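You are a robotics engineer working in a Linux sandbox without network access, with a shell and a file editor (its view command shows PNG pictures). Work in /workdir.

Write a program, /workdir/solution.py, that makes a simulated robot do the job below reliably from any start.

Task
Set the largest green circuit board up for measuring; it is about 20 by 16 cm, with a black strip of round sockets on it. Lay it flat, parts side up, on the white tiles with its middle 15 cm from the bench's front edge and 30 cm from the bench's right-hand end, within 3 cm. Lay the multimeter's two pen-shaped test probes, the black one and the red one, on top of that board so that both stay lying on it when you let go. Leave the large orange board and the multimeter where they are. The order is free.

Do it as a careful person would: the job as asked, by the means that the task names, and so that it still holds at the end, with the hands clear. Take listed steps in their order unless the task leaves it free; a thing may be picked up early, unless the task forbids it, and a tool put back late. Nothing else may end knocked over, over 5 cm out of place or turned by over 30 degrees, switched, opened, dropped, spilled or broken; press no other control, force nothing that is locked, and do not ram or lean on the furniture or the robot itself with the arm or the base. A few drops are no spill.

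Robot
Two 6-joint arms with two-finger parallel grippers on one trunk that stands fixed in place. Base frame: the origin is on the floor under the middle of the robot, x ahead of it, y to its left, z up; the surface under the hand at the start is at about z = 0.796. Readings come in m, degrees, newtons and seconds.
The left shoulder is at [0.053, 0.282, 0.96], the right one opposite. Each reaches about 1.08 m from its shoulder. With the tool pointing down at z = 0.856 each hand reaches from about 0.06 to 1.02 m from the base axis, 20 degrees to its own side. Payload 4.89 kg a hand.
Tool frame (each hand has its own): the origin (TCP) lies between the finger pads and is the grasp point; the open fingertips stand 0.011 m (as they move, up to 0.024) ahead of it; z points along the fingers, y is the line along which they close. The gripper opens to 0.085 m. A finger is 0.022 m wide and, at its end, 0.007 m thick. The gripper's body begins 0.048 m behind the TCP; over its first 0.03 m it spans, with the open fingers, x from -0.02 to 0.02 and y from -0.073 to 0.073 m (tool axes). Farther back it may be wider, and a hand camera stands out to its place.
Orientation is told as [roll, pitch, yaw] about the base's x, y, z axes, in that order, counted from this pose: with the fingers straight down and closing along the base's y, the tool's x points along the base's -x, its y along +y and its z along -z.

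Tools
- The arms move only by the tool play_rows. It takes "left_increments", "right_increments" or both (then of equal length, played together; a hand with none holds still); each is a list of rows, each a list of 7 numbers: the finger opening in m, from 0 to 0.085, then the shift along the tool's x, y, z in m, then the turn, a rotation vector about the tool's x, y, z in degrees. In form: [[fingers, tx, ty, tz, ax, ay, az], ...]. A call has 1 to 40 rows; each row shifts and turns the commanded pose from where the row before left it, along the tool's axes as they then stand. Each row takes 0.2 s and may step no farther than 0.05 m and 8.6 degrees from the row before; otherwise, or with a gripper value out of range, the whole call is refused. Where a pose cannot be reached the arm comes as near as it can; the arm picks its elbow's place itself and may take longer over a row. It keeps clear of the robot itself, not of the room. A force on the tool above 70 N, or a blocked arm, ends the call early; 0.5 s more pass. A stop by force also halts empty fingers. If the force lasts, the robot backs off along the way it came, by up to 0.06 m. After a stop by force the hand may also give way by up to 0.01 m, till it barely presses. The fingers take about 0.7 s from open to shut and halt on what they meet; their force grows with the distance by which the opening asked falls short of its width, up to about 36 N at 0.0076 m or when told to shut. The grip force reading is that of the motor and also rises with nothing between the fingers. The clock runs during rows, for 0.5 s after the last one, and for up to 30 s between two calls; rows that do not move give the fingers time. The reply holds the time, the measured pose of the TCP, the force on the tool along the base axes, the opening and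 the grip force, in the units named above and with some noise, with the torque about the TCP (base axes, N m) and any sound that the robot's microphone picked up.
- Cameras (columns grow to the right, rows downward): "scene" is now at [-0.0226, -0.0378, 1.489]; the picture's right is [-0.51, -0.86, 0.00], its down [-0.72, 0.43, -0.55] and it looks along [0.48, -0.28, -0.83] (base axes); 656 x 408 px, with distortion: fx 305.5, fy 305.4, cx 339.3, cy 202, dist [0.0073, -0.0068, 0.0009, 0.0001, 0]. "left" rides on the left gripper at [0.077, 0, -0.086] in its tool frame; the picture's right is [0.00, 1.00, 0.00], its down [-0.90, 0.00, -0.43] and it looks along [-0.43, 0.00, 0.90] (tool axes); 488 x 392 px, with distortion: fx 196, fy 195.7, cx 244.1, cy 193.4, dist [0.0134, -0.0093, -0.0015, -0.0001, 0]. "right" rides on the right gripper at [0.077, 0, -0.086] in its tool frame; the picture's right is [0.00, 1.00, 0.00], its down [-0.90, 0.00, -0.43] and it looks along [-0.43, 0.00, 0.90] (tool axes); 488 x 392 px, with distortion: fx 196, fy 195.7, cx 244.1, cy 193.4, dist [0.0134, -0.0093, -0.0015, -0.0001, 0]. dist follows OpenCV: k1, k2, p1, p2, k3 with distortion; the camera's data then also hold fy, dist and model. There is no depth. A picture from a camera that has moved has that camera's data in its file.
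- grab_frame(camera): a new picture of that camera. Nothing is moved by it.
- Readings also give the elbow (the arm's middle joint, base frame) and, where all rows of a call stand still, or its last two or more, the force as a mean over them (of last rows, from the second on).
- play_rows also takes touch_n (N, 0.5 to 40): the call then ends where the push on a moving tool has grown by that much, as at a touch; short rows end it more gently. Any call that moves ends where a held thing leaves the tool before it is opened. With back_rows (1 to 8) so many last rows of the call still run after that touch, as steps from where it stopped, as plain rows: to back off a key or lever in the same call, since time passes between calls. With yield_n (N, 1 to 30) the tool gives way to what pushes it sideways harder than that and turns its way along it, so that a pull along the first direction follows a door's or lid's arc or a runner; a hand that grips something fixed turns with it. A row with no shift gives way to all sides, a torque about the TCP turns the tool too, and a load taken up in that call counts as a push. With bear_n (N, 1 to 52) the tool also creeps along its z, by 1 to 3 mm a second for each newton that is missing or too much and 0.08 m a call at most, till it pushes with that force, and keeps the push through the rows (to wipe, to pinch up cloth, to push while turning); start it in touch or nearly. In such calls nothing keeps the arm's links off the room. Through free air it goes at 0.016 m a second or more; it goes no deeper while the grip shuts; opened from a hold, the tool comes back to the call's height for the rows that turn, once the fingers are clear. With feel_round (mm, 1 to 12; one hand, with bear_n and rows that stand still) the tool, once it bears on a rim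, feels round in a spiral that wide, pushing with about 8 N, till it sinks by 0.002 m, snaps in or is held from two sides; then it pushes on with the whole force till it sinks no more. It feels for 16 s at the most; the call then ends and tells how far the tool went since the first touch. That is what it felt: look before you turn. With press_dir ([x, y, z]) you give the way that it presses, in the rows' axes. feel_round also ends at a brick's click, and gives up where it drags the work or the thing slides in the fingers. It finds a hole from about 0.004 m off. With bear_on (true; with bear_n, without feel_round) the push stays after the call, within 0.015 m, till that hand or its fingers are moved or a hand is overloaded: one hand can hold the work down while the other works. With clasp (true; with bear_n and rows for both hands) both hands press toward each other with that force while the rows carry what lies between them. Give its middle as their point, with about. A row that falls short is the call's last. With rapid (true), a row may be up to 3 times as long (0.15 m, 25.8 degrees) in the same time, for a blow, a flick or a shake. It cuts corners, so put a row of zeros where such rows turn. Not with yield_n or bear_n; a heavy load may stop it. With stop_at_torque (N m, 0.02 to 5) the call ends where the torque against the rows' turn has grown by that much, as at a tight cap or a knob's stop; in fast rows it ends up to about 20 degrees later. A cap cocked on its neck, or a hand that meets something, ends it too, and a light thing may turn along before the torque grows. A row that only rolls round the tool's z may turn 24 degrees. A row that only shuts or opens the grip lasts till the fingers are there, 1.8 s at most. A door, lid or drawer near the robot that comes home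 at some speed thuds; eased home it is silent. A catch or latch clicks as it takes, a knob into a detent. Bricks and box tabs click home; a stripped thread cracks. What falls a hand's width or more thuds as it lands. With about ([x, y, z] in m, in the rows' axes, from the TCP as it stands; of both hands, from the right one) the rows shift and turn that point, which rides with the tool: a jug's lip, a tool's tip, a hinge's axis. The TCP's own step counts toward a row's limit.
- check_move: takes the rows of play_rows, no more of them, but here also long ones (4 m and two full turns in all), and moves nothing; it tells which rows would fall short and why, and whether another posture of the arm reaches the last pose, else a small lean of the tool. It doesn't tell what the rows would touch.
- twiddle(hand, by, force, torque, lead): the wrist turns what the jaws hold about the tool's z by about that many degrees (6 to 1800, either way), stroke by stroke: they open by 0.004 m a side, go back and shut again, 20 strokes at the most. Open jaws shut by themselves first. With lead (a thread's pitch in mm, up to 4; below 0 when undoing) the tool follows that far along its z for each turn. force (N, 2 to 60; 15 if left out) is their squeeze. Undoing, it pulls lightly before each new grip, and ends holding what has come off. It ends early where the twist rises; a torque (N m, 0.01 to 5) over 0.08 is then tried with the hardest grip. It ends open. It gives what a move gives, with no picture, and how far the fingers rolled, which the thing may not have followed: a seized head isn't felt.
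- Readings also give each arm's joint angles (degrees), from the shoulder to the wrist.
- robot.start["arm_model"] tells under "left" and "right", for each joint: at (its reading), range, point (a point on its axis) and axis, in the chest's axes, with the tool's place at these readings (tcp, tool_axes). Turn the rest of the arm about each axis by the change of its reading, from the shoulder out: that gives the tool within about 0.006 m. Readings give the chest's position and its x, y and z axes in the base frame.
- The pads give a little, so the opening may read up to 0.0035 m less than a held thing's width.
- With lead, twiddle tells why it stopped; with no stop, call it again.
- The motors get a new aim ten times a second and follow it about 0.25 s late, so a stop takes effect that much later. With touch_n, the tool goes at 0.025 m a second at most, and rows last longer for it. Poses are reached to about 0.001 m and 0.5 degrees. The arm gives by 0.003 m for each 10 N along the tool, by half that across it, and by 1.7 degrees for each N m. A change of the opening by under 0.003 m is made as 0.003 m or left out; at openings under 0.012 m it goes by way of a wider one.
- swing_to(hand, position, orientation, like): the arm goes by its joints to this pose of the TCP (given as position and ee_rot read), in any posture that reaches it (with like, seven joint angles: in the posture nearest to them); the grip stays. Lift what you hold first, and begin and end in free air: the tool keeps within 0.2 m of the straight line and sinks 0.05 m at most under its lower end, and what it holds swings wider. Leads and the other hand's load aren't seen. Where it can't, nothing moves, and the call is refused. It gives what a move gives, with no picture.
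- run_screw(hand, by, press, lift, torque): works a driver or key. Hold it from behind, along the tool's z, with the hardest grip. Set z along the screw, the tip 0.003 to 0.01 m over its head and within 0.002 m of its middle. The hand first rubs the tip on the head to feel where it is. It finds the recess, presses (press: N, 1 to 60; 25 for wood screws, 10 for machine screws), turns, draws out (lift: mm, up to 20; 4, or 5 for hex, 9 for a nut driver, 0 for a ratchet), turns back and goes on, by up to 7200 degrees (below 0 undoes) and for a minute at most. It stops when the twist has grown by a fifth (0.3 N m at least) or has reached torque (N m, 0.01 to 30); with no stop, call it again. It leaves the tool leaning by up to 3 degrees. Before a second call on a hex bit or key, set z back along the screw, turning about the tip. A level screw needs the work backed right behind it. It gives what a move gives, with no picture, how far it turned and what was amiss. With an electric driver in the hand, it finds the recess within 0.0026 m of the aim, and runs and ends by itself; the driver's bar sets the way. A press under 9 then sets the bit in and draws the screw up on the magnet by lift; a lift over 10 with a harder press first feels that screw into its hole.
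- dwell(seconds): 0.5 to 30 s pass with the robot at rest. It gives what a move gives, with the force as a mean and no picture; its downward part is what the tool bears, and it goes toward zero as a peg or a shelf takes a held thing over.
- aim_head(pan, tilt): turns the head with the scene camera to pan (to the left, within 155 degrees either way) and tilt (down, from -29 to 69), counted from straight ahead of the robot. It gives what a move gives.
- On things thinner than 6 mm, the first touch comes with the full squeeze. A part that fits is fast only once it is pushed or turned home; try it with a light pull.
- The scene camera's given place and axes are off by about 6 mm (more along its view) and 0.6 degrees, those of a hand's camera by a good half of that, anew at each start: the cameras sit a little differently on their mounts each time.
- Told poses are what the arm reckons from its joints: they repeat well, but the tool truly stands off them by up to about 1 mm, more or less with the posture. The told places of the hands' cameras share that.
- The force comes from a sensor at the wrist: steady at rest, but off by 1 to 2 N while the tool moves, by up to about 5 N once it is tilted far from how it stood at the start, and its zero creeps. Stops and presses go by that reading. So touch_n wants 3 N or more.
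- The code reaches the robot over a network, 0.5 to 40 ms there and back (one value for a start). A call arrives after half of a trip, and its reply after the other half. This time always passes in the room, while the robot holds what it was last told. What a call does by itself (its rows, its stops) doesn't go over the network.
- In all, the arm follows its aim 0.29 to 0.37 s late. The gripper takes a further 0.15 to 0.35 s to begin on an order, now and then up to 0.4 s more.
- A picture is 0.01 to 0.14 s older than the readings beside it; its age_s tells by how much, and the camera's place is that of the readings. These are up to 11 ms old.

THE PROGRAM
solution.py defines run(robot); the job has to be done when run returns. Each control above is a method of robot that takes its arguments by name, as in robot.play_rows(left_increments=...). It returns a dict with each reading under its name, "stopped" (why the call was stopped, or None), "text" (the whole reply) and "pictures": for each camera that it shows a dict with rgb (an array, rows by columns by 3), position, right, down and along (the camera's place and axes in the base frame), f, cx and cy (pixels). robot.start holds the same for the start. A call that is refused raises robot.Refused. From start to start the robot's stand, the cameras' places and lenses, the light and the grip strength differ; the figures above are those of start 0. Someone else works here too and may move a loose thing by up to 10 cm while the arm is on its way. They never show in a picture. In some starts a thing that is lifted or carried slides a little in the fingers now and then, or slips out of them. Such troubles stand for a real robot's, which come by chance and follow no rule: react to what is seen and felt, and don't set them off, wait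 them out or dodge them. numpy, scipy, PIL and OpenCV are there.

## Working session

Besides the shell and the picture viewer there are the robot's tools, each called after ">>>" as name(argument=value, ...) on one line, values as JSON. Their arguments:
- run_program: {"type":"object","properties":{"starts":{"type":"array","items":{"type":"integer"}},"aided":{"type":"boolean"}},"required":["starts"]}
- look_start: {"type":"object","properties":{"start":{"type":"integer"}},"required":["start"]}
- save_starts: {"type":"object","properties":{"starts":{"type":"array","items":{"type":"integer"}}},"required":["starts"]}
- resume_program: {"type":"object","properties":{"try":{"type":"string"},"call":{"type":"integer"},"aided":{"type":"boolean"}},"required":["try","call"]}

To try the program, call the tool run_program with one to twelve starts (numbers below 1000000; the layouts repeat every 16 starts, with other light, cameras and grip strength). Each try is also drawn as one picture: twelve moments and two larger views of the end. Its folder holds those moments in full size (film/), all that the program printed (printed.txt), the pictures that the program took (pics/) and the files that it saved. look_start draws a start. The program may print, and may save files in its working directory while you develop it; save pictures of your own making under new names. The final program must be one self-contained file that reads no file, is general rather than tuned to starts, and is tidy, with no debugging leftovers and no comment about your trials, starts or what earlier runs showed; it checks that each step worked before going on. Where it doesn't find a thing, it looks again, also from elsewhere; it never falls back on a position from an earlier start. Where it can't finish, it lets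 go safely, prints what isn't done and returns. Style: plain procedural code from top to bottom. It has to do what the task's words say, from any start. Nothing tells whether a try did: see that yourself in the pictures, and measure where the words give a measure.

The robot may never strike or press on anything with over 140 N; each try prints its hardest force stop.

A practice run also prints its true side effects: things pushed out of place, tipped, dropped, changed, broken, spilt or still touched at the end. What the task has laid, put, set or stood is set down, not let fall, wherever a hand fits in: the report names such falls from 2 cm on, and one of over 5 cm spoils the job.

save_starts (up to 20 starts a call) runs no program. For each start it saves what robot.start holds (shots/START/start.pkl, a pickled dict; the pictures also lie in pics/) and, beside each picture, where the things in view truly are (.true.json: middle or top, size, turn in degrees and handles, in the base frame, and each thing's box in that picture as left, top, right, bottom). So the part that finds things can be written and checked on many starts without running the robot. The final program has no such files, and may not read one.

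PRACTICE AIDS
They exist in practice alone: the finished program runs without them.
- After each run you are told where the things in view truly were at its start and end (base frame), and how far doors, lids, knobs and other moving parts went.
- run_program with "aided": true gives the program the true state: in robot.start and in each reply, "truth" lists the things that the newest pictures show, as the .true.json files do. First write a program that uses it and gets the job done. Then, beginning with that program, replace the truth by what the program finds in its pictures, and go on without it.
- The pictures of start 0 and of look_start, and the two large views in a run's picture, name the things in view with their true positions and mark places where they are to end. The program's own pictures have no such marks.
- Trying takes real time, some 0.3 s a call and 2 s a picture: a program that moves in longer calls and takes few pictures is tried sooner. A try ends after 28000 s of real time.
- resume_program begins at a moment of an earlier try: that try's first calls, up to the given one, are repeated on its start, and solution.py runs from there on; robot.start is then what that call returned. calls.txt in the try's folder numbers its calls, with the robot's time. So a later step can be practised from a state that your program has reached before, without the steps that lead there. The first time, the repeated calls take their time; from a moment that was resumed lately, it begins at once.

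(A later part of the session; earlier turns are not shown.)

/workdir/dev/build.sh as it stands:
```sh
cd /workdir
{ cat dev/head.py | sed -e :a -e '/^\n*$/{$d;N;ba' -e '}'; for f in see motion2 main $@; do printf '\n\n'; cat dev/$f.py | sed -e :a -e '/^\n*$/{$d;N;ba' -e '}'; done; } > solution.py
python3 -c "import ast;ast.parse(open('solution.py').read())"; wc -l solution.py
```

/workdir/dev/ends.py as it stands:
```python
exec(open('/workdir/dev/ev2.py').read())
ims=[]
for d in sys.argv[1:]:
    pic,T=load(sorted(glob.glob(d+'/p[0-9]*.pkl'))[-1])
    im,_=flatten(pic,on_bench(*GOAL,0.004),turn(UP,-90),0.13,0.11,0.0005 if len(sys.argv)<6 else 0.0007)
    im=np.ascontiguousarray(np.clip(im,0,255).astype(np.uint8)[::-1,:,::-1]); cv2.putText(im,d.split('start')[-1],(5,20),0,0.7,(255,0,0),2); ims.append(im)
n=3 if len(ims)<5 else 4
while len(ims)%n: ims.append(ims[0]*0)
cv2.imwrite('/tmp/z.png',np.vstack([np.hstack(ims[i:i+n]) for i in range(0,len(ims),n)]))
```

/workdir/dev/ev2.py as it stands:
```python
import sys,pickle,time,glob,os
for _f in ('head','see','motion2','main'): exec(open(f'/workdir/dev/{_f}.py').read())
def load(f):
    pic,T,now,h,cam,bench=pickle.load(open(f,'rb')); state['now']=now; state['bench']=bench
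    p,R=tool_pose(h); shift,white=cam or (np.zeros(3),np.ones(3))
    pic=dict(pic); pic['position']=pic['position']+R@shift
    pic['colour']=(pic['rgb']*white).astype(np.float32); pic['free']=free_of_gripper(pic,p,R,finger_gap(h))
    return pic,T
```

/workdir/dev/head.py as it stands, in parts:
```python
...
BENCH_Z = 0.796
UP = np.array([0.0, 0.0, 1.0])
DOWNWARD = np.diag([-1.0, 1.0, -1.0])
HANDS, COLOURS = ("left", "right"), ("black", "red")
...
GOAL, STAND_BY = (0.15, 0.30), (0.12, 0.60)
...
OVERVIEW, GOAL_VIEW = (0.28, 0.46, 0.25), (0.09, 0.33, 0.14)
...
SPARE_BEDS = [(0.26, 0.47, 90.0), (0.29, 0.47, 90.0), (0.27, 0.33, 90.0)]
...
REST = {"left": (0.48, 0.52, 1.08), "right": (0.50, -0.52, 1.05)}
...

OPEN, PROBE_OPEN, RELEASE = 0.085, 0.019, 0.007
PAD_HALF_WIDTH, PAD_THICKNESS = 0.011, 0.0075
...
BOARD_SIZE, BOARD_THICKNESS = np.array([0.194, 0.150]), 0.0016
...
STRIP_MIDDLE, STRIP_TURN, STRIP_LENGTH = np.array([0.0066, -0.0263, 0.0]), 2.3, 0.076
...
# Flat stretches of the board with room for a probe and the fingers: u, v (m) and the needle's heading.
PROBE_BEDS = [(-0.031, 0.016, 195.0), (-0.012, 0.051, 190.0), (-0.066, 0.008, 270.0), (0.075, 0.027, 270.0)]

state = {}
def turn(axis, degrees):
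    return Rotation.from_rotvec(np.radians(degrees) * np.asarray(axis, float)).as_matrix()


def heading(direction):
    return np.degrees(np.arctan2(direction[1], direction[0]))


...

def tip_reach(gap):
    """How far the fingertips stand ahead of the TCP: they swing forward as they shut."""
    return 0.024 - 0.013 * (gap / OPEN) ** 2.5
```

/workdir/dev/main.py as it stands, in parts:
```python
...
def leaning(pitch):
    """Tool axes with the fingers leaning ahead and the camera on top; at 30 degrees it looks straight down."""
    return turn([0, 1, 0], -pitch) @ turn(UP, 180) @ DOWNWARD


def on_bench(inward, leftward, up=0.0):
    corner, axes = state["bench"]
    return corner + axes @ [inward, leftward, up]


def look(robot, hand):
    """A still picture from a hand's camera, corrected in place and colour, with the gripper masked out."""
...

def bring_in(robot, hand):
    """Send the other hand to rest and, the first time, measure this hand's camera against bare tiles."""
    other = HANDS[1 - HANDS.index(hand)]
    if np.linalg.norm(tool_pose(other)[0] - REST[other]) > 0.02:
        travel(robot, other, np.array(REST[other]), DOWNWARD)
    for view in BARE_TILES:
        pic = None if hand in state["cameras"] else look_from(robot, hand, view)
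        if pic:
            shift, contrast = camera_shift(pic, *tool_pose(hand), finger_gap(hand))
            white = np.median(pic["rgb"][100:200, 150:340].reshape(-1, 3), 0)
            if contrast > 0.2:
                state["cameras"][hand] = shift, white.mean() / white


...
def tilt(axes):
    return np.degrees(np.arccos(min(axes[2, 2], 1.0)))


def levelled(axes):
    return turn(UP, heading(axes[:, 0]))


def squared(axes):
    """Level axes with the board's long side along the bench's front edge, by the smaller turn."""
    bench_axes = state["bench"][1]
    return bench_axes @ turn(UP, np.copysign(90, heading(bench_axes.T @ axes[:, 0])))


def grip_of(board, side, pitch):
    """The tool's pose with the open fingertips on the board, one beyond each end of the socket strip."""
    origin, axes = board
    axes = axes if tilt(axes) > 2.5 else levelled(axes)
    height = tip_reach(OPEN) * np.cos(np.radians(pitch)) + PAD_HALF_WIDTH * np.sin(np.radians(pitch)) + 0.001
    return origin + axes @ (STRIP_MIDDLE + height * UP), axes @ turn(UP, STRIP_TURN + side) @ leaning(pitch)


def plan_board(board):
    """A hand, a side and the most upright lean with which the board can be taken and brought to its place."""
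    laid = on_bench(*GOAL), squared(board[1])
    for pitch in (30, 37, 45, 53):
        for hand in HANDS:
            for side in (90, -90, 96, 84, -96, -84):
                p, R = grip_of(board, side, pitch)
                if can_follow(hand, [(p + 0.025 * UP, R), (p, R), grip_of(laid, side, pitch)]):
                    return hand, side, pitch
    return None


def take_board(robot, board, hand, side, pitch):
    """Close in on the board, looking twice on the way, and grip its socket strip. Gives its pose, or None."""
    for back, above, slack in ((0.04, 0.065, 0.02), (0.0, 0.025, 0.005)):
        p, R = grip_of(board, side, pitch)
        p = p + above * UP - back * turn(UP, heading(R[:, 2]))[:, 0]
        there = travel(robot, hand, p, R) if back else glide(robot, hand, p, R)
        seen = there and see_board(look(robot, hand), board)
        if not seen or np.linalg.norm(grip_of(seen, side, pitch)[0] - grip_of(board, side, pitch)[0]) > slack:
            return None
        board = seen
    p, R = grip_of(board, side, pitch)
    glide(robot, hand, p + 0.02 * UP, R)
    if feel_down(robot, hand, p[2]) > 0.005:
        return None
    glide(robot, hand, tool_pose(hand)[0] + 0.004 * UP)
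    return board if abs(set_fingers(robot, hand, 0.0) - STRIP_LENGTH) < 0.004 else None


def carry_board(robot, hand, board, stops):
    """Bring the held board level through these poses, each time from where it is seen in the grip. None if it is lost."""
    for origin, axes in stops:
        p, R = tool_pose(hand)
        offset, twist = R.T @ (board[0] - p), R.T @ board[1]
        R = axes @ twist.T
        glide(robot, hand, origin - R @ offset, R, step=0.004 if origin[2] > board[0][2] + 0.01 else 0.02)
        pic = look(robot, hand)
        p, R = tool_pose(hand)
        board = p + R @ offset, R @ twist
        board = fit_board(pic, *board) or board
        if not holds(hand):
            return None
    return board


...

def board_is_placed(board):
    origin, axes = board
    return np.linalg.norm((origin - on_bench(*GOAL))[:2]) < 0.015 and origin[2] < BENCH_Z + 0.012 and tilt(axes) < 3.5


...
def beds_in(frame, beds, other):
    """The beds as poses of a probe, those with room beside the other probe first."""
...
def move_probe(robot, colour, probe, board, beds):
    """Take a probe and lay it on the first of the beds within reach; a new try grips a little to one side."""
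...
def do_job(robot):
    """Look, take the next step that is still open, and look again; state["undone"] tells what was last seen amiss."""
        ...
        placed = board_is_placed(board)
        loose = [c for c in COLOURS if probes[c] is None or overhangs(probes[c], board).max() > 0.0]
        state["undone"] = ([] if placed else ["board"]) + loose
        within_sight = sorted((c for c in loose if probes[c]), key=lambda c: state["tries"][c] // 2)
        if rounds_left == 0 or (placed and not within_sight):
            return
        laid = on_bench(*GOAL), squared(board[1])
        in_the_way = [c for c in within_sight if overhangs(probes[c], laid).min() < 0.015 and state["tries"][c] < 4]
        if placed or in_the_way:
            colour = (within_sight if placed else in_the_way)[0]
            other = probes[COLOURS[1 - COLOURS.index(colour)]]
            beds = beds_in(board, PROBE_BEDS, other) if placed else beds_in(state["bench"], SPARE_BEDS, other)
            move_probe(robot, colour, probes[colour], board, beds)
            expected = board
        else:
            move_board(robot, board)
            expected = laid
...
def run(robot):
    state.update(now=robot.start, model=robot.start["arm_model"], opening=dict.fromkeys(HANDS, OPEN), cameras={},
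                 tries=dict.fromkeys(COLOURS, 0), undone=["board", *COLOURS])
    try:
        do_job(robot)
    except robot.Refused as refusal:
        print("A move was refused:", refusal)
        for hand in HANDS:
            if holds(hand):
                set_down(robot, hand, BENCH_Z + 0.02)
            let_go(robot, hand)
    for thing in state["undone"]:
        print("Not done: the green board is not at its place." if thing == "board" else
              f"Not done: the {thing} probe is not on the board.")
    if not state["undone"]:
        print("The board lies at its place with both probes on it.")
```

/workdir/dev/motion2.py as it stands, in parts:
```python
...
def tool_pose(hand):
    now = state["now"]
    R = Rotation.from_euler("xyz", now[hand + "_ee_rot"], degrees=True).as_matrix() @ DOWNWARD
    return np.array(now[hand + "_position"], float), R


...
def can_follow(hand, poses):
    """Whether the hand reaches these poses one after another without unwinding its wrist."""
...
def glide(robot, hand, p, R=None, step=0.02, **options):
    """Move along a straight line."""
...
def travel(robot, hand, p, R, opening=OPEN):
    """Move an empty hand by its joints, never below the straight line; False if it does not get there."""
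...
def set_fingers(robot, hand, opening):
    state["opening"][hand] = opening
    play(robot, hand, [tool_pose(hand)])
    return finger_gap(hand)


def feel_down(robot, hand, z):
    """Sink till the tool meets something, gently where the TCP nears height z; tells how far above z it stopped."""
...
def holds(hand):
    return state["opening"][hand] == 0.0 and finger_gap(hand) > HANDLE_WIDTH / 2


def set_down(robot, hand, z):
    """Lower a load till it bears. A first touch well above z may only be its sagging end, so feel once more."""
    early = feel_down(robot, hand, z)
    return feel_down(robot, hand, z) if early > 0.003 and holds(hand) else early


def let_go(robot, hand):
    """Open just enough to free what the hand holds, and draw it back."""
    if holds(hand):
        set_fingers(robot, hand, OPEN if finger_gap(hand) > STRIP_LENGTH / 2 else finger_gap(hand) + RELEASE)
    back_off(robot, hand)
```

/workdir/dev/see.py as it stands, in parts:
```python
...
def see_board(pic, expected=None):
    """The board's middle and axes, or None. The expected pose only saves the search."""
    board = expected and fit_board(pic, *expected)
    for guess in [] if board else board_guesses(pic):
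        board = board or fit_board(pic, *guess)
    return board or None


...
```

View /tmp/z.png

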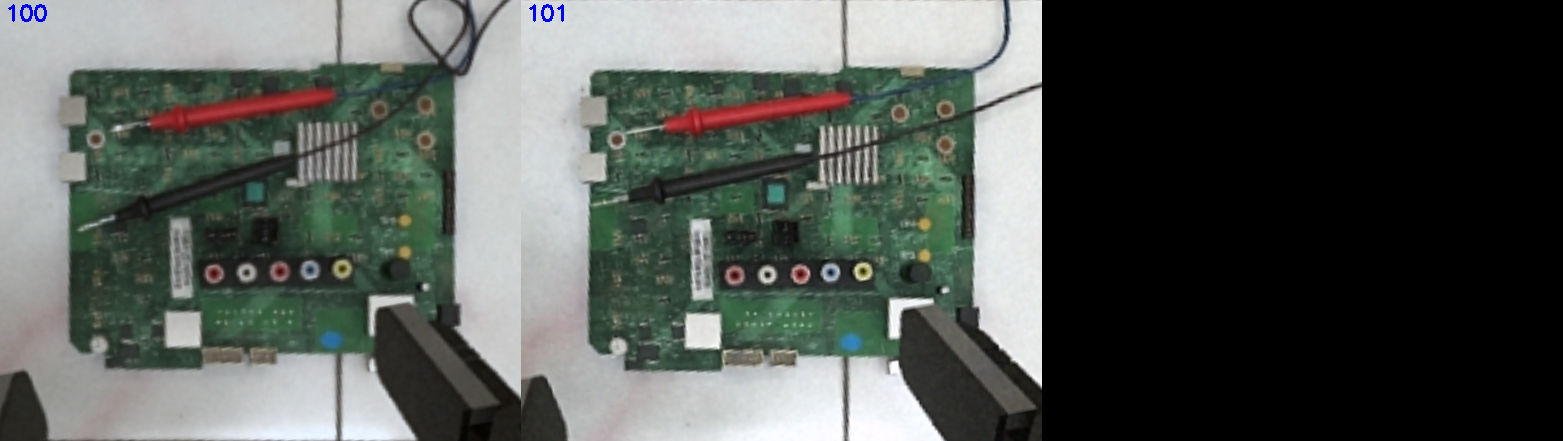

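```bash
cd /workdir; for k in 0 2 3 7; do grep -m2 "touch\|gap" runs/007_start$k/log.txt | paste -sd' '; done; python3 - <<'E'
import pickle
for k in (0,3,7):
    for n in ('hover0','down0','lift0'):
        pic,T,now=pickle.load(open(f'/workdir/runs/007_start{k}/{n}.pkl','rb')); print(k,n,now['left_position'],now['left_ee_rot'],now['left_force'],now['stopped'],T['green main board']['centre'])
for n in (7,8):
    pic,T,now,*_=pickle.load(open(f'/workdir/runs/008_start100/p0{n}.pkl','rb')); print(now['left_position'],now['left_ee_rot'],now['left_force'])
E
sed -n 20,32p runs/008_start100/calls.txt
```

```text
touch [0.00030979 0.00013022 0.0171    ] gap 0.076 35.9
touch [-9.02147852e-05  3.02200671e-05  1.64000000e-02] gap 0.076 41.9
touch [0.00050979 0.00033022 0.0167    ] gap 0.0762 36.6
touch [ 0.00030979 -0.00086978  0.0168    ] gap 0.0759 22.6
0 hover0 [0.9243, -0.026, 0.868] [0.2, 30.0, 179.3] [1.4, -1.7, -1.2] None [0.95, -0.02, 0.834]
0 down0 [0.924, -0.0251, 0.8433] [0.1, 30.0, 179.2] [2.1, -1.4, -0.1] stopped in row 9 (left hand): the force on the tool changed by as much as was asked; the commanded pose now lies on the row's line, as far along as the tool got [0.949, -0.021, 0.834]
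0 lift0 [0.9241, -0.0253, 0.8606] [0.1, 29.9, 179.2] [1.7, -1.4, -2.4] None [0.95, -0.018, 0.846]
3 hover0 [0.9238, -0.0256, 0.8689] [0.1, 30.0, 179.2] [-1.8, 0.8, -0.1] None [0.95, -0.02, 0.834]
3 down0 [0.9242, -0.0249, 0.8429] [-0.2, 30.2, 179.6] [-1.9, 1.2, 0.5] stopped in row 9 (left hand): the force on the tool changed by as much as was asked; the commanded pose now lies on the row's line, as far along as the tool got [0.95, -0.021, 0.834]
3 lift0 [0.9239, -0.0253, 0.8596] [-0.1, 30.1, 179.0] [-1.9, 0.5, -2.1] None [0.95, -0.018, 0.846]
7 hover0 [0.9738, 0.026, 0.8689] [0.1, 30.2, 179.2] [1.5, -0.3, 0.4] None [1.0, 0.03, 0.834]
7 down0 [0.974, 0.0239, 0.843] [-0.1, 29.8, 179.7] [1.8, 0.2, 0.7] stopped in row 9 (left hand): the force on the tool changed by as much as was asked; the commanded pose now lies on the row's line, as far along as the tool got [1.0, 0.028, 0.834]
7 lift0 [0.9744, 0.0244, 0.8595] [-0.1, 29.6, 179.0] [1.1, 0.5, -2.1] None [1.001, 0.031, 0.846]
[0.9734, 0.0231, 0.8677] [0.0, 30.1, 179.8] [-0.2, 3.8, -1.4]
[0.9736, 0.0233, 0.8659] [0.0, 29.4, 179.7] [-0.4, 3.2, -2.9]
20 32.3 s dwell
21 32.3 s grab_frame
22 33.3 s play_rows
23 34.8 s play_rows
24 37.0 s play_rows
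25 37.9 s play_rows
26 39.9 s play_rows
27 41.4 s play_rows
28 42.4 s dwell
29 42.5 s grab_frame
30 44.1 s play_rows
31 45.2 s dwell
32 45.2 s grab_frame
```

```bash
cd /workdir; python3 - <<'E'
s=open('dev/main.py').read()
i=s.index('def grip_of'); j=s.index('def board_is_placed')
s=s[:i]+'''def grip_of(board, side, pitch):
    """The tool's pose with the fingertips on the board, one close beyond each end of the socket strip."""
    origin, axes = board
    axes = axes if tilt(axes) > 2.5 else levelled(axes)
    height = tip_reach(STRIP_OPEN) * np.cos(np.radians(pitch)) + PAD_HALF_WIDTH * np.sin(np.radians(pitch))
    return origin + axes @ (STRIP_MIDDLE + height * UP), axes @ turn(UP, STRIP_TURN + side) @ leaning(pitch)


def plan_board(board):
    """A hand, a side and the most upright lean with which the board can be taken and brought to its place."""
    laid = on_bench(*GOAL), squared(board[1])
    for skew in (0, 5, -5):
        for pitch in (30, 37, 45, 53):
            for hand in HANDS:
                for side in (90 + skew, -90 + skew):
                    p, R = grip_of(board, side, pitch)
                    if can_follow(hand, [(p + 0.025 * UP, R), (p, R), grip_of(laid, side, pitch)]):
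                        return hand, side, pitch
    return None


def note_grip(hand, board):
    p, R = tool_pose(hand)
    state["grip"] = R.T @ (board[0] - p), R.T @ board[1]


def held_board(hand):
    p, R = tool_pose(hand)
    offset, twist = state["grip"]
    return p + R @ offset, R @ twist


def take_board(robot, board, hand, side, pitch):
    """Close in on the board, looking twice on the way, and grip its socket strip. Tells whether it is held."""
    for back, above, slack in ((0.04, 0.065, 0.02), (0.0, 0.025, 0.005)):
        p, R = grip_of(board, side, pitch)
        place = p + above * UP - back * turn(UP, heading(R[:, 2]))[:, 0]
        there = travel(robot, hand, place, R) if back else glide(robot, hand, place, R)
        board = there and see_board(look(robot, hand), board)
        if not board or np.linalg.norm(grip_of(board, side, pitch)[0] - p) > slack:
            return False
    p, R = grip_of(board, side, pitch)
    glide(robot, hand, p + 0.02 * UP, R)
    if not glide(robot, hand, p + 0.007 * UP, R, step=0.002, touch_n=5.0):
        return False
    set_fingers(robot, hand, STRIP_OPEN)
    feel_down(robot, hand, p[2])
    glide(robot, hand, tool_pose(hand)[0] + 0.0025 * UP)
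    gap = set_fingers(robot, hand, 0.0)
    note_grip(hand, board)
    return abs(gap - STRIP_LENGTH) < 0.004


def lay_board(robot, hand, spot):
    """Draw the held board off what it lay on and lower it at a spot. Tells whether it came down on the tiles there.

    After each stretch the board is looked at in the grip, so that the next one levels it again if it has slid."""
    origin, axes = held_board(hand)
    inward, end = state["bench"][1][:, 0], on_bench(*spot, 0.03)
    highest = origin[2] + np.abs(axes[2, :2]) @ BOARD_SIZE / 2
    lifted = np.r_[origin[:2], max(highest + 0.014, end[2])]
    clear = lifted - inward * np.clip((lifted - end) @ inward, 0.0, 0.19)
    stretches = [(lifted, levelled(axes), 0.004), ((lifted + clear) / 2, levelled(axes), 0.02), (clear, levelled(axes), 0.02),
                 ((clear + end) / 2, squared(axes), 0.02), (end, squared(axes), 0.02), (end - 0.012 * UP, squared(axes), 0.004)]
    for origin, axes, step in stretches:
        offset, twist = state["grip"]
        R = axes @ twist.T
        glide(robot, hand, origin - R @ offset, R, step)
        seen = holds(hand) and see_board(look(robot, hand), held_board(hand))
        if not holds(hand):
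            return False
        if seen and np.linalg.norm(seen[0] - held_board(hand)[0]) < 0.03:
            note_grip(hand, seen)
    room = held_board(hand)[0][2] - BENCH_Z - BOARD_THICKNESS
    return set_down(robot, hand, tool_pose(hand)[0][2] - room) < 0.006


def move_board(robot, board):
    """Bring the board to its place; if something lies under it there, set it aside so that the place can be cleared."""
    plan = plan_board(board)
    if plan is None:
        return False
    hand, arrived = plan[0], False
    bring_in(robot, hand)
    if take_board(robot, board, *plan):
        arrived = lay_board(robot, hand, GOAL)
        if not arrived and holds(hand):
            lay_board(robot, hand, STAND_BY)
    let_go(robot, hand)
    return arrived


'''+s[j:]
i=s.index('        if placed or in_the_way:'); j=s.index('    for thing in state["undone"]')
s=s[:i]+'''        view, expected = GOAL_VIEW if placed else OVERVIEW, board
        if placed or in_the_way:
            colour = (within_sight if placed else in_the_way)[0]
            other = probes[other_of(COLOURS, colour)]
            beds = beds_in(board, PROBE_BEDS, other) if placed else beds_in(state["bench"], SPARE_BEDS, other)
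            move_probe(robot, colour, probes[colour], board, beds)
        elif move_board(robot, board):
            view, expected = GOAL_VIEW, laid


def run(robot):
    state.update(now=robot.start, model=robot.start["arm_model"], opening=dict.fromkeys(HANDS, OPEN), cameras={},
                 tries=dict.fromkeys(COLOURS, 0), undone=["board", *COLOURS])
    try:
        do_job(robot)
    except robot.Refused as refusal:
        print("A move was refused:", refusal)
    for hand in HANDS:
        if holds(hand):
            set_down(robot, hand, BENCH_Z + 0.02)
            let_go(robot, hand)
        rest(robot, hand)
'''+s[j:]
s=s.replace('''def bring_in(robot, hand):
    """Send the other hand to rest and, the first time, measure this hand's camera against bare tiles."""
    other = HANDS[1 - HANDS.index(hand)]
    if np.linalg.norm(tool_pose(other)[0] - REST[other]) > 0.02:
        travel(robot, other, np.array(REST[other]), DOWNWARD)
''','''def rest(robot, hand):
    if np.linalg.norm(tool_pose(hand)[0] - REST[hand]) > 0.02:
        travel(robot, hand, np.array(REST[hand]), DOWNWARD)


def bring_in(robot, hand):
    """Send the other hand to rest and, the first time, measure this hand's camera against bare tiles."""
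    rest(robot, other_of(HANDS, hand))
''')
open('dev/main.py','w').write(s)
h=open('dev/head.py').read()
h=h.replace("OPEN, PROBE_OPEN, RELEASE = 0.085, 0.019, 0.007","OPEN, STRIP_OPEN, PROBE_OPEN, RELEASE = 0.085, 0.080, 0.019, 0.007")
h=h.replace("(-0.031, 0.016, 195.0)","(-0.034, 0.0145, 198.0)")
h=h.replace('''def tip_reach''','''def other_of(pair, one):
    return pair[1 - pair.index(one)]


def tip_reach''')
open('dev/head.py','w').write(h)
w=open('dev/wrap.py').read().replace("carry_board","lay_board move_board")
open('dev/wrap.py','w').write(w)
E
sh dev/build.sh wrap
cat > dev/sum.py <<'E'
import sys,re,glob
for d in sys.argv[1:]:
    L=open(d+'/log.txt').read().splitlines(); out=[]
    for l in L:
        t=l[:6].strip(); b=l[7:]
        if 'MOVED' in b: out.append(f"{t} "+b.replace('   TRUTH MOVED ','').replace(' test probe','').replace('green main ',''))
        elif b.startswith('STOP'): out.append(f"{t} STOP {b[5:75]}")
        elif b.startswith('feel_down'): out.append('f%.1f'%(1000*float(b.split()[-1])))
        elif b.startswith('plan_board'): out.append(b[14:])
        elif b.startswith('plan_probe'): out.append('P'+b.split(')')[1] if 'None' not in b else b)
        elif re.match(r'(take_board|take_probe|lay_board) -> (False|None)',b) or b.startswith('END') or re.match('see_(board|probe) -> None',b): out.append(f"{t} {b}")
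    print(d.split('start')[-1],':',' | '.join(out)); print()
E
```

```text
889 solution.py
```

>>> run_program(starts=[102,103,104,105,106,107,108,109], aided=true)

```text
start 102: the program ran to its end; ended at 175 s after 117 calls; force stops 0; side effects: none; picture: runs/009_start102/film.png
truly, at the start (base frame, m): green main board middle [0.95, -0.02, 0.834], turned -93.0 degrees; tiled bench top [0.838, 0.305, 0.796], turned -90.0 degrees; black test probe middle [0.683, 0.051, 0.802], turned 91.0 degrees; red test probe middle [0.719, 0.036, 0.802], turned 87.0 degrees; black test lead middle [0.688, -0.258, 0.799]; blue test lead middle [0.715, -0.263, 0.799]; multimeter range dial middle [0.813, -0.353, 0.838], turned to 0.0 degrees (shut -120.0, open 80.0)
truly, at the end (base frame, m): green main board middle [0.551, -0.138, 0.805], turned -90.0 degrees; black test probe middle [0.567, -0.099, 0.807], turned 107.0 degrees; red test probe middle [0.601, -0.119, 0.805], turned 100.0 degrees; soldering iron cord middle [0.723, 0.502, 0.805]; black test lead middle [0.679, -0.314, 0.8]; blue test lead middle [0.703, -0.321, 0.799]; blue rag middle [0.779, 0.48, 0.81], its own corners [[0.81, 0.542, 0.797], [0.895, 0.424, 0.817], [0.792, 0.455, 0.834], [0.676, 0.586, 0.8]], 27% lying open; multimeter range dial middle [0.813, -0.353, 0.838], turned to 0.0 degrees (shut -120.0, open 80.0); multimeter zero knob middle [0.837, -0.396, 0.838], turned to -60.0 degrees (shut -90.0, open 90.0); phone middle [0.578, -0.888, 0.849], turned -31.0 degrees; blackened glass fuse middle [0.755, 0.699, 0.799], turned -91.0 degrees; green multimeter middle [0.851, -0.37, 0.819], turned -96.0 degrees
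truly, parts that move: multimeter range dial turns from -120 (shut) to 80 (open) degrees: 0 at the start, 0 to 0 on the way, 0 at the end; multimeter zero knob turns from -90 (shut) to 90 (open) degrees: -60 at the start, -60 to -60 on the way, -60 at the end; desoldering pump plunger slides from 0 (shut) to 85 (open) mm: -0 at the start, -0 to -0 on the way, -0 at the end; round remote key slides from 0 (shut) to 1 (open) mm: -0 at the start, -0 to -0 on the way, -0 at the end; red long-nose pliers handle turns from 0 (shut) to 18 (open) degrees: 18 at the start, 18 to 18 on the way, 18 at the end; blue remote key slides from 0 (shut) to 1 (open) mm: -0 at the start, -0 to -0 on the way, -0 at the end; yellow remote key slides from 0 (shut) to 1 (open) mm: -0 at the start, -0 to -0 on the way, -0 at the end; green remote key slides from 0 (shut) to 1 (open) mm: -0 at the start, -0 to -0 on the way, -0 at the end
The board lies at its place with both probes on it.

start 103: the program ran to its end; ended at 146 s after 96 calls; force stops 0; side effects: none; picture: runs/009_start103/film.png
truly, at the start (base frame, m): green main board middle [1.0, 0.03, 0.834], turned -93.0 degrees; tiled bench top [0.888, 0.355, 0.796], turned -90.0 degrees; black test probe middle [0.733, 0.101, 0.802], turned 91.0 degrees; red test probe middle [0.769, 0.086, 0.802], turned 87.0 degrees; black test lead middle [0.738, -0.208, 0.799]; blue test lead middle [0.765, -0.213, 0.799]; multimeter range dial middle [0.863, -0.303, 0.838], turned to 0.0 degrees (shut -120.0, open 80.0); multimeter zero knob middle [0.887, -0.346, 0.838], turned to -60.0 degrees (shut -90.0, open 90.0); green multimeter middle [0.901, -0.32, 0.819], turned -96.0 degrees; solder spool middle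 [0.971, -0.146, 0.822], turned -65.0 degrees; desoldering pump plunger middle [0.989, -0.261, 0.817], slid to -0.0 (shut 0.0, open 0.085)
truly, at the end (base frame, m): green main board middle [0.596, -0.092, 0.805], turned -90.0 degrees; tiled bench top [0.888, 0.355, 0.796], turned -90.0 degrees; black test probe middle [0.608, -0.052, 0.807], turned 109.0 degrees; red test probe middle [0.646, -0.073, 0.805], turned 100.0 degrees; phone middle [0.628, -0.838, 0.849], turned -31.0 degrees; soldering iron cord middle [0.773, 0.552, 0.805]; black test lead middle [0.733, -0.26, 0.802]; blue test lead middle [0.751, -0.271, 0.799]; blue rag middle [0.829, 0.53, 0.81], its own corners [[0.86, 0.592, 0.797], [0.945, 0.474, 0.817], [0.842, 0.505, 0.834], [0.726, 0.636, 0.8]], 27% lying open
truly, parts that move: multimeter range dial turns from -120 (shut) to 80 (open) degrees: 0 at the start, 0 to 0 on the way, 0 at the end; multimeter zero knob turns from -90 (shut) to 90 (open) degrees: -60 at the start, -60 to -60 on the way, -60 at the end; desoldering pump plunger slides from 0 (shut) to 85 (open) mm: -0 at the start, -0 to -0 on the way, -0 at the end; round remote key slides from 0 (shut) to 1 (open) mm: -0 at the start, -0 to -0 on the way, -0 at the end; red long-nose pliers handle turns from 0 (shut) to 18 (open) degrees: 18 at the start, 18 to 18 on the way, 18 at the end; blue remote key slides from 0 (shut) to 1 (open) mm: -0 at the start, -0 to -0 on the way, -0 at the end; yellow remote key slides from 0 (shut) to 1 (open) mm: -0 at the start, -0 to -0 on the way, -0 at the end; green remote key slides from 0 (shut) to 1 (open) mm: -0 at the start, -0 to -0 on the way, -0 at the end
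The board lies at its place with both probes on it.

start 104: the program ran to its end; ended at 146 s after 95 calls; force stops 0; side effects: none; picture: runs/009_start104/film.png
truly, at the start (base frame, m): green main board middle [0.95, 0.03, 0.834], turned -93.0 degrees; tiled bench top [0.838, 0.355, 0.796], turned -90.0 degrees; black test probe middle [0.683, 0.101, 0.802], turned 91.0 degrees; red test probe middle [0.719, 0.086, 0.802], turned 87.0 degrees; black test lead middle [0.688, -0.208, 0.799]; blue test lead middle [0.715, -0.213, 0.799]; multimeter range dial middle [0.813, -0.303, 0.838], turned to 0.0 degrees (shut -120.0, open 80.0); multimeter zero knob middle [0.837, -0.346, 0.838], turned to -60.0 degrees (shut -90.0, open 90.0); green multimeter middle [0.851, -0.32, 0.819], turned -96.0 degrees; cream power strip middle [0.859, 0.403, 0.813], turned -147.0 degrees; solder spool middle [0.921, -0.146, 0.822], turned -65.0 degrees; desoldering pump plunger middle [0.939, -0.261, 0.817], slid to -0.0 (shut 0.0, open 0.085); blue rag middle [0.779, 0.53, 0.81], its own corners [[0.81, 0.592, 0.797], [0.895, 0.474, 0.817], [0.792, 0.505, 0.834], [0.676, 0.636, 0.8]], 27% lying open; soldering iron cord middle [0.723, 0.552, 0.805]; soldering iron plug middle [0.912, 0.433, 0.823], turned -147.0 degrees; black and yellow screwdriver middle [1.008, -0.193, 0.811], turned -3.0 degrees
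truly, at the end (base frame, m): green main board middle [0.55, -0.093, 0.805], turned -90.0 degrees; tiled bench top [0.838, 0.355, 0.796], turned -90.0 degrees; black test probe middle [0.563, -0.047, 0.805], turned 107.0 degrees; red test probe middle [0.6, -0.073, 0.805], turned 100.0 degrees; soldering iron cord middle [0.723, 0.552, 0.805]; phone middle [0.578, -0.838, 0.849], turned -31.0 degrees; blue rag middle [0.779, 0.53, 0.81], its own corners [[0.81, 0.592, 0.797], [0.895, 0.474, 0.817], [0.792, 0.505, 0.834], [0.676, 0.636, 0.8]], 27% lying open; black test lead middle [0.679, -0.26, 0.8]; blue test lead middle [0.705, -0.273, 0.799]; multimeter zero knob middle [0.837, -0.346, 0.838], turned to -60.0 degrees (shut -90.0, open 90.0); multimeter range dial middle [0.813, -0.303, 0.838], turned to 0.0 degrees (shut -120.0, open 80.0)
truly, parts that move: multimeter range dial turns from -120 (shut) to 80 (open) degrees: 0 at the start, 0 to 0 on the way, 0 at the end; multimeter zero knob turns from -90 (shut) to 90 (open) degrees: -60 at the start, -60 to -60 on the way, -60 at the end; desoldering pump plunger slides from 0 (shut) to 85 (open) mm: -0 at the start, -0 to -0 on the way, -0 at the end; round remote key slides from 0 (shut) to 1 (open) mm: -0 at the start, -0 to -0 on the way, -0 at the end; red long-nose pliers handle turns from 0 (shut) to 18 (open) degrees: 18 at the start, 18 to 18 on the way, 18 at the end; blue remote key slides from 0 (shut) to 1 (open) mm: -0 at the start, -0 to -0 on the way, -0 at the end; yellow remote key slides from 0 (shut) to 1 (open) mm: -0 at the start, -0 to -0 on the way, -0 at the end; green remote key slides from 0 (shut) to 1 (open) mm: -0 at the start, -0 to -0 on the way, -0 at the end
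The board lies at its place with both probes on it.

start 105: the program ran to its end; ended at 146 s after 94 calls; force stops 0; side effects: none; picture: runs/009_start105/film.png
truly, at the start (base frame, m): green main board middle [0.95, -0.02, 0.834], turned -93.0 degrees; tiled bench top [0.838, 0.305, 0.796], turned -90.0 degrees; black test probe middle [0.683, 0.051, 0.802], turned 91.0 degrees; red test probe middle [0.719, 0.036, 0.802], turned 87.0 degrees; multimeter range dial middle [0.813, -0.353, 0.838], turned to 0.0 degrees (shut -120.0, open 80.0); black test lead middle [0.688, -0.258, 0.799]; blue test lead middle [0.715, -0.263, 0.799]; multimeter zero knob middle [0.837, -0.396, 0.838], turned to -60.0 degrees (shut -90.0, open 90.0); green multimeter middle [0.851, -0.37, 0.819], turned -96.0 degrees; cream power strip middle [0.859, 0.353, 0.813], turned -147.0 degrees; desoldering pump plunger middle [0.939, -0.311, 0.817], slid to -0.0 (shut 0.0, open 0.085); solder spool middle [0.921, -0.196, 0.822], turned -65.0 degrees; blue rag middle [0.779, 0.48, 0.81], its own corners [[0.81, 0.542, 0.797], [0.895, 0.424, 0.817], [0.792, 0.455, 0.834], [0.676, 0.586, 0.8]], 27% lying open; soldering iron plug middle [0.912, 0.383, 0.823], turned -147.0 degrees; soldering iron cord middle [0.723, 0.502, 0.805]; black and yellow screwdriver middle [1.008, -0.243, 0.811], turned -3.0 degrees
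truly, at the end (base frame, m): green main board middle [0.549, -0.135, 0.805], turned -91.0 degrees; black test probe middle [0.561, -0.088, 0.805], turned 105.0 degrees; red test probe middle [0.597, -0.115, 0.805], turned 100.0 degrees; soldering iron cord middle [0.723, 0.502, 0.805]; black test lead middle [0.679, -0.306, 0.8]; blue test lead middle [0.704, -0.32, 0.799]; blue rag middle [0.779, 0.48, 0.81], its own corners [[0.81, 0.542, 0.797], [0.895, 0.424, 0.817], [0.792, 0.455, 0.834], [0.676, 0.586, 0.8]], 27% lying open; multimeter range dial middle [0.813, -0.353, 0.838], turned to 0.0 degrees (shut -120.0, open 80.0); multimeter zero knob middle [0.837, -0.396, 0.838], turned to -60.0 degrees (shut -90.0, open 90.0); phone middle [0.578, -0.888, 0.849], turned -31.0 degrees; green multimeter middle [0.851, -0.37, 0.819], turned -96.0 degrees
truly, parts that move: multimeter range dial turns from -120 (shut) to 80 (open) degrees: 0 at the start, 0 to 0 on the way, 0 at the end; multimeter zero knob turns from -90 (shut) to 90 (open) degrees: -60 at the start, -60 to -60 on the way, -60 at the end; desoldering pump plunger slides from 0 (shut) to 85 (open) mm: -0 at the start, -0 to -0 on the way, -0 at the end; round remote key slides from 0 (shut) to 1 (open) mm: -0 at the start, -0 to -0 on the way, -0 at the end; red long-nose pliers handle turns from 0 (shut) to 18 (open) degrees: 18 at the start, 18 to 18 on the way, 18 at the end; blue remote key slides from 0 (shut) to 1 (open) mm: -0 at the start, -0 to -0 on the way, -0 at the end; yellow remote key slides from 0 (shut) to 1 (open) mm: -0 at the start, -0 to -0 on the way, -0 at the end; green remote key slides from 0 (shut) to 1 (open) mm: -0 at the start, -0 to -0 on the way, -0 at the end
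The board lies at its place with both probes on it.

start 106: the program ran to its end; ended at 147 s after 95 calls; force stops 0; side effects: none; picture: runs/009_start106/film.png
truly, at the start (base frame, m): green main board middle [1.0, 0.03, 0.834], turned -93.0 degrees; tiled bench top [0.888, 0.355, 0.796], turned -90.0 degrees; black test probe middle [0.733, 0.101, 0.802], turned 91.0 degrees; red test probe middle [0.769, 0.086, 0.802], turned 87.0 degrees; black test lead middle [0.738, -0.208, 0.799]; blue test lead middle [0.765, -0.213, 0.799]; multimeter range dial middle [0.863, -0.303, 0.838], turned to 0.0 degrees (shut -120.0, open 80.0)
truly, at the end (base frame, m): green main board middle [0.6, -0.091, 0.805], turned -89.0 degrees; black test probe middle [0.604, -0.054, 0.807], turned 115.0 degrees; red test probe middle [0.649, -0.072, 0.805], turned 100.0 degrees; phone middle [0.628, -0.838, 0.849], turned -31.0 degrees; soldering iron cord middle [0.773, 0.552, 0.805]; black test lead middle [0.738, -0.265, 0.805]; blue test lead middle [0.745, -0.262, 0.799]; blue rag middle [0.829, 0.53, 0.81], its own corners [[0.86, 0.592, 0.797], [0.945, 0.474, 0.817], [0.842, 0.505, 0.834], [0.726, 0.636, 0.8]], 27% lying open
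truly, parts that move: multimeter range dial turns from -120 (shut) to 80 (open) degrees: 0 at the start, 0 to 0 on the way, 0 at the end; multimeter zero knob turns from -90 (shut) to 90 (open) degrees: -60 at the start, -60 to -60 on the way, -60 at the end; round remote key slides from 0 (shut) to 1 (open) mm: -0 at the start, -0 to -0 on the way, -0 at the end; red long-nose pliers handle turns from 0 (shut) to 18 (open) degrees: 18 at the start, 18 to 18 on the way, 18 at the end; blue remote key slides from 0 (shut) to 1 (open) mm: -0 at the start, -0 to -0 on the way, -0 at the end; yellow remote key slides from 0 (shut) to 1 (open) mm: -0 at the start, -0 to -0 on the way, -0 at the end; green remote key slides from 0 (shut) to 1 (open) mm: -0 at the start, -0 to -0 on the way, -0 at the end; red remote key slides from 0 (shut) to 1 (open) mm: -0 at the start, -0 to -0 on the way, -0 at the end
The board lies at its place with both probes on it.

start 107: the program ran to its end; ended at 142 s after 95 calls; force stops 0; side effects: none; picture: runs/009_start107/film.png
truly, at the start (base frame, m): green main board middle [0.95, 0.03, 0.834], turned -93.0 degrees; tiled bench top [0.838, 0.355, 0.796], turned -90.0 degrees; black test probe middle [0.683, 0.101, 0.802], turned 91.0 degrees; red test probe middle [0.719, 0.086, 0.802], turned 87.0 degrees; black test lead middle [0.688, -0.208, 0.799]; blue test lead middle [0.715, -0.213, 0.799]; soldering iron cord middle [0.723, 0.552, 0.805]; cream power strip middle [0.859, 0.403, 0.813], turned -147.0 degrees; blue rag middle [0.779, 0.53, 0.81], its own corners [[0.81, 0.592, 0.797], [0.895, 0.474, 0.817], [0.792, 0.505, 0.834], [0.676, 0.636, 0.8]], 27% lying open; multimeter range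 dial middle [0.813, -0.303, 0.838], turned to 0.0 degrees (shut -120.0, open 80.0); soldering iron plug middle [0.912, 0.433, 0.823], turned -147.0 degrees; multimeter zero knob middle [0.837, -0.346, 0.838], turned to -60.0 degrees (shut -90.0, open 90.0); green multimeter middle [0.851, -0.32, 0.819], turned -96.0 degrees
truly, at the end (base frame, m): green main board middle [0.551, -0.087, 0.805], turned -90.0 degrees; black test probe middle [0.564, -0.047, 0.807], turned 107.0 degrees; red test probe middle [0.598, -0.069, 0.805], turned 100.0 degrees; soldering iron cord middle [0.723, 0.552, 0.805]; phone middle [0.578, -0.838, 0.849], turned -31.0 degrees; blue rag middle [0.779, 0.53, 0.81], its own corners [[0.81, 0.592, 0.797], [0.895, 0.474, 0.817], [0.792, 0.505, 0.834], [0.676, 0.636, 0.8]], 27% lying open; black test lead middle [0.679, -0.262, 0.8]; blue test lead middle [0.705, -0.272, 0.799]; multimeter zero knob middle [0.837, -0.346, 0.838], turned to -60.0 degrees (shut -90.0, open 90.0); multimeter range dial middle [0.813, -0.303, 0.838], turned to 0.0 degrees (shut -120.0, open 80.0)
truly, parts that move: multimeter range dial turns from -120 (shut) to 80 (open) degrees: 0 at the start, 0 to 0 on the way, 0 at the end; multimeter zero knob turns from -90 (shut) to 90 (open) degrees: -60 at the start, -60 to -60 on the way, -60 at the end; desoldering pump plunger slides from 0 (shut) to 85 (open) mm: -0 at the start, -0 to -0 on the way, -0 at the end; round remote key slides from 0 (shut) to 1 (open) mm: -0 at the start, -0 to -0 on the way, -0 at the end; red long-nose pliers handle turns from 0 (shut) to 18 (open) degrees: 18 at the start, 18 to 18 on the way, 18 at the end; blue remote key slides from 0 (shut) to 1 (open) mm: -0 at the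 start, -0 to -0 on the way, -0 at the end; yellow remote key slides from 0 (shut) to 1 (open) mm: -0 at the start, -0 to -0 on the way, -0 at the end; green remote key slides from 0 (shut) to 1 (open) mm: -0 at the start, -0 to -0 on the way, -0 at the end
The board lies at its place with both probes on it.

start 108: the program ran to its end; ended at 145 s after 95 calls; force stops 0; side effects: none; picture: runs/009_start108/film.png
truly, at the start (base frame, m): green main board middle [1.0, 0.03, 0.834], turned -93.0 degrees; tiled bench top [0.888, 0.355, 0.796], turned -90.0 degrees; black test probe middle [0.733, 0.101, 0.802], turned 91.0 degrees; red test probe middle [0.769, 0.086, 0.802], turned 87.0 degrees; black test lead middle [0.738, -0.208, 0.799]; blue test lead middle [0.765, -0.213, 0.799]; soldering iron cord middle [0.773, 0.552, 0.805]; blue rag middle [0.829, 0.53, 0.81], its own corners [[0.86, 0.592, 0.797], [0.945, 0.474, 0.817], [0.842, 0.505, 0.834], [0.726, 0.636, 0.8]], 27% lying open; cream power strip middle [0.909, 0.403, 0.813], turned -147.0 degrees; multimeter range dial middle [0.863, -0.303, 0.838], turned to 0.0 degrees (shut -120.0, open 80.0); soldering iron plug middle [0.962, 0.433, 0.823], turned -147.0 degrees
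truly, at the end (base frame, m): green main board middle [0.602, -0.087, 0.805], turned -90.0 degrees; black test probe middle [0.615, -0.048, 0.807], turned 105.0 degrees; red test probe middle [0.653, -0.069, 0.805], turned 99.0 degrees; phone middle [0.628, -0.838, 0.849], turned -31.0 degrees; soldering iron cord middle [0.773, 0.552, 0.805]; black test lead middle [0.726, -0.265, 0.8]; blue test lead middle [0.752, -0.272, 0.799]; blue rag middle [0.829, 0.53, 0.81], its own corners [[0.86, 0.592, 0.797], [0.945, 0.474, 0.817], [0.842, 0.505, 0.834], [0.726, 0.636, 0.8]], 27% lying open
truly, parts that move: multimeter range dial turns from -120 (shut) to 80 (open) degrees: 0 at the start, 0 to 0 on the way, 0 at the end; multimeter zero knob turns from -90 (shut) to 90 (open) degrees: -60 at the start, -60 to -60 on the way, -60 at the end; round remote key slides from 0 (shut) to 1 (open) mm: -0 at the start, -0 to -0 on the way, -0 at the end; red long-nose pliers handle turns from 0 (shut) to 18 (open) degrees: 18 at the start, 18 to 18 on the way, 18 at the end; blue remote key slides from 0 (shut) to 1 (open) mm: -0 at the start, -0 to -0 on the way, -0 at the end; yellow remote key slides from 0 (shut) to 1 (open) mm: -0 at the start, -0 to -0 on the way, -0 at the end; green remote key slides from 0 (shut) to 1 (open) mm: -0 at the start, -0 to -0 on the way, -0 at the end; red remote key slides from 0 (shut) to 1 (open) mm: -0 at the start, -0 to -0 on the way, -0 at the end
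The board lies at its place with both probes on it.

start 109: the program ran to its end; ended at 145 s after 95 calls; force stops 0; side effects: none; picture: runs/009_start109/film.png
truly, at the start (base frame, m): green main board middle [0.95, 0.03, 0.834], turned -93.0 degrees; tiled bench top [0.838, 0.355, 0.796], turned -90.0 degrees; black test probe middle [0.683, 0.101, 0.802], turned 91.0 degrees; red test probe middle [0.719, 0.086, 0.802], turned 87.0 degrees; black test lead middle [0.688, -0.208, 0.799]; multimeter range dial middle [0.813, -0.303, 0.838], turned to 0.0 degrees (shut -120.0, open 80.0); blue test lead middle [0.715, -0.213, 0.799]; multimeter zero knob middle [0.837, -0.346, 0.838], turned to -60.0 degrees (shut -90.0, open 90.0); green multimeter middle [0.851, -0.32, 0.819], turned -96.0 degrees; desoldering pump plunger middle [0.939, -0.261, 0.817], slid to -0.0 (shut 0.0, open 0.085); solder spool middle [0.921, -0.146, 0.822], turned -65.0 degrees; soldering iron cord middle [0.723, 0.552, 0.805]; black and yellow screwdriver middle [1.008, -0.193, 0.811], turned -3.0 degrees; blue rag middle [0.779, 0.53, 0.81], its own corners [[0.81, 0.592, 0.797], [0.895, 0.474, 0.817], [0.792, 0.505, 0.834], [0.676, 0.636, 0.8]], 27% lying open; cream power strip middle [0.859, 0.403, 0.813], turned -147.0 degrees; red long-nose pliers middle [1.017, -0.213, 0.805], turned -14.0 degrees
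truly, at the end (base frame, m): green main board middle [0.551, -0.083, 0.805], turned -90.0 degrees; tiled bench top [0.838, 0.355, 0.796], turned -90.0 degrees; black test probe middle [0.566, -0.044, 0.807], turned 108.0 degrees; red test probe middle [0.602, -0.066, 0.805], turned 100.0 degrees; soldering iron cord middle [0.723, 0.552, 0.805]; phone middle [0.578, -0.838, 0.849], turned -31.0 degrees; black test lead middle [0.678, -0.262, 0.8]; blue rag middle [0.779, 0.53, 0.81], its own corners [[0.81, 0.592, 0.797], [0.895, 0.474, 0.817], [0.792, 0.505, 0.834], [0.676, 0.636, 0.8]], 27% lying open; blue test lead middle [0.703, -0.271, 0.799]; multimeter zero knob middle [0.837, -0.346, 0.838], turned to -60.0 degrees (shut -90.0, open 90.0); multimeter range dial middle [0.813, -0.303, 0.838], turned to 0.0 degrees (shut -120.0, open 80.0)
truly, parts that move: multimeter range dial turns from -120 (shut) to 80 (open) degrees: 0 at the start, 0 to 0 on the way, 0 at the end; multimeter zero knob turns from -90 (shut) to 90 (open) degrees: -60 at the start, -60 to -60 on the way, -60 at the end; desoldering pump plunger slides from 0 (shut) to 85 (open) mm: -0 at the start, -0 to -0 on the way, -0 at the end; round remote key slides from 0 (shut) to 1 (open) mm: -0 at the start, -0 to -0 on the way, -0 at the end; red long-nose pliers handle turns from 0 (shut) to 18 (open) degrees: 18 at the start, 18 to 18 on the way, 18 at the end; blue remote key slides from 0 (shut) to 1 (open) mm: -0 at the start, -0 to -0 on the way, -0 at the end; yellow remote key slides from 0 (shut) to 1 (open) mm: -0 at the start, -0 to -0 on the way, -0 at the end; green remote key slides from 0 (shut) to 1 (open) mm: -0 at the start, -0 to -0 on the way, -0 at the end
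The board lies at its place with both probes on it.
```

```bash
cd /workdir; python3 dev/sum.py runs/009_*; python3 dev/ends.py runs/009_*; grep -h "fits black" runs/009_*/log.txt | awk '{print $4}' | tr -d '[,' | sort | uniq -c | paste -sd' '
```

```text
102 : (left,90,30) | f0.8 | 43.3 STOP stopped in row 5 (left hand): the held thing left the tool; the comman | 46.3 lay_board -> False | (left,90,30) | f0.9 | f0.7 | 100.3 board [0.551, -0.138, 0.805] yaw -90.0 tilt 0 | P,left,0,0 | f0.4 | f5.8 | f3.5 | 134.5 black [0.566, -0.099, 0.807] yaw 107.0 tilt 11 | P,left,0,0 | f0.2 | f2.5 | 167.1 red [0.601, -0.119, 0.805] yaw 100.0 tilt 2 | 174.7 END [] tries {'black': 1, 'red': 1}

103 : (left,90,30) | f1.3 | f0.6 | 69.8 board [0.596, -0.092, 0.805] yaw -90.0 tilt 0 | P,left,0,0 | f1.0 | f6.2 | f4.5 | 104.4 black [0.608, -0.052, 0.807] yaw 108.0 tilt 2 | P,left,0,0 | f0.9 | f3.2 | f3.2 | 138.7 red [0.646, -0.073, 0.805] yaw 100.0 tilt 2 | 146.1 END [] tries {'black': 1, 'red': 1}

104 : (left,90,30) | f0.5 | f1.1 | 70.4 board [0.55, -0.091, 0.805] yaw -90.0 tilt 0 | P,left,0,0 | f0.6 | f4.4 | f1.8 | 104.8 black [0.562, -0.047, 0.805] yaw 108.0 tilt 9 | P,left,0,0 | f0.7 | f1.1 | 138.2 red [0.6, -0.073, 0.805] yaw 100.0 tilt 3 | 145.6 END [] tries {'black': 1, 'red': 1}

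105 : (left,90,30) | f0.5 | f0.6 | 70.7 board [0.549, -0.135, 0.805] yaw -91.0 tilt 0 | P,left,0,0 | f0.3 | f2.4 | 104.6 black [0.561, -0.09, 0.805] yaw 107.0 tilt 16 | P,left,0,0 | f-0.1 | f2.7 | 138.8 red [0.597, -0.115, 0.805] yaw 100.0 tilt 2 | 146.3 END [] tries {'black': 1, 'red': 1}

106 : (left,90,30) | f0.4 | f-0.6 | 70.8 board [0.6, -0.091, 0.805] yaw -89.0 tilt 0 | P,left,0,0 | f0.2 | f5.7 | f4.1 | 106.2 black [0.609, -0.052, 0.807] yaw 110.0 tilt 36 | P,left,0,0 | f0.0 | f2.5 | 139.5 black [0.604, -0.054, 0.807] yaw 115.0 tilt 98 | 139.5 red [0.649, -0.072, 0.805] yaw 100.0 tilt 2 | 146.9 END [] tries {'black': 1, 'red': 1}

107 : (left,90,30) | f0.8 | f0.5 | 67.9 board [0.551, -0.087, 0.805] yaw -90.0 tilt 0 | P,left,0,0 | f0.7 | f6.0 | f4.5 | 101.7 black [0.563, -0.047, 0.807] yaw 108.0 tilt 3 | P,left,0,0 | f0.5 | f1.7 | 134.2 red [0.598, -0.069, 0.805] yaw 100.0 tilt 18 | 141.7 END [] tries {'black': 1, 'red': 1}

108 : (left,90,30) | f0.1 | f1.0 | 68.9 board [0.602, -0.087, 0.805] yaw -90.0 tilt 0 | P,left,0,0 | f0.8 | f3.1 | f2.3 | 104.2 black [0.615, -0.048, 0.807] yaw 105.0 tilt 2 | P,left,0,0 | f0.6 | f0.8 | 137.1 red [0.653, -0.069, 0.805] yaw 99.0 tilt 2 | 144.5 END [] tries {'black': 1, 'red': 1}

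109 : (left,90,30) | f1.1 | f-0.5 | 69.6 board [0.551, -0.083, 0.805] yaw -90.0 tilt 0 | P,left,0,0 | f0.2 | f7.1 | f4.3 | 104.2 black [0.565, -0.044, 0.807] yaw 108.0 tilt 5 | P,left,0,0 | f0.2 | f2.5 | 137.2 red [0.602, -0.066, 0.805] yaw 100.0 tilt 2 | 144.8 END [] tries {'black': 1, 'red': 1}

      4 0.89       3 0.9      12 0.91       5 0.92       1 0.93       6 0.94       4 0.95       4 0.96       9 0.97       1 0.98
```

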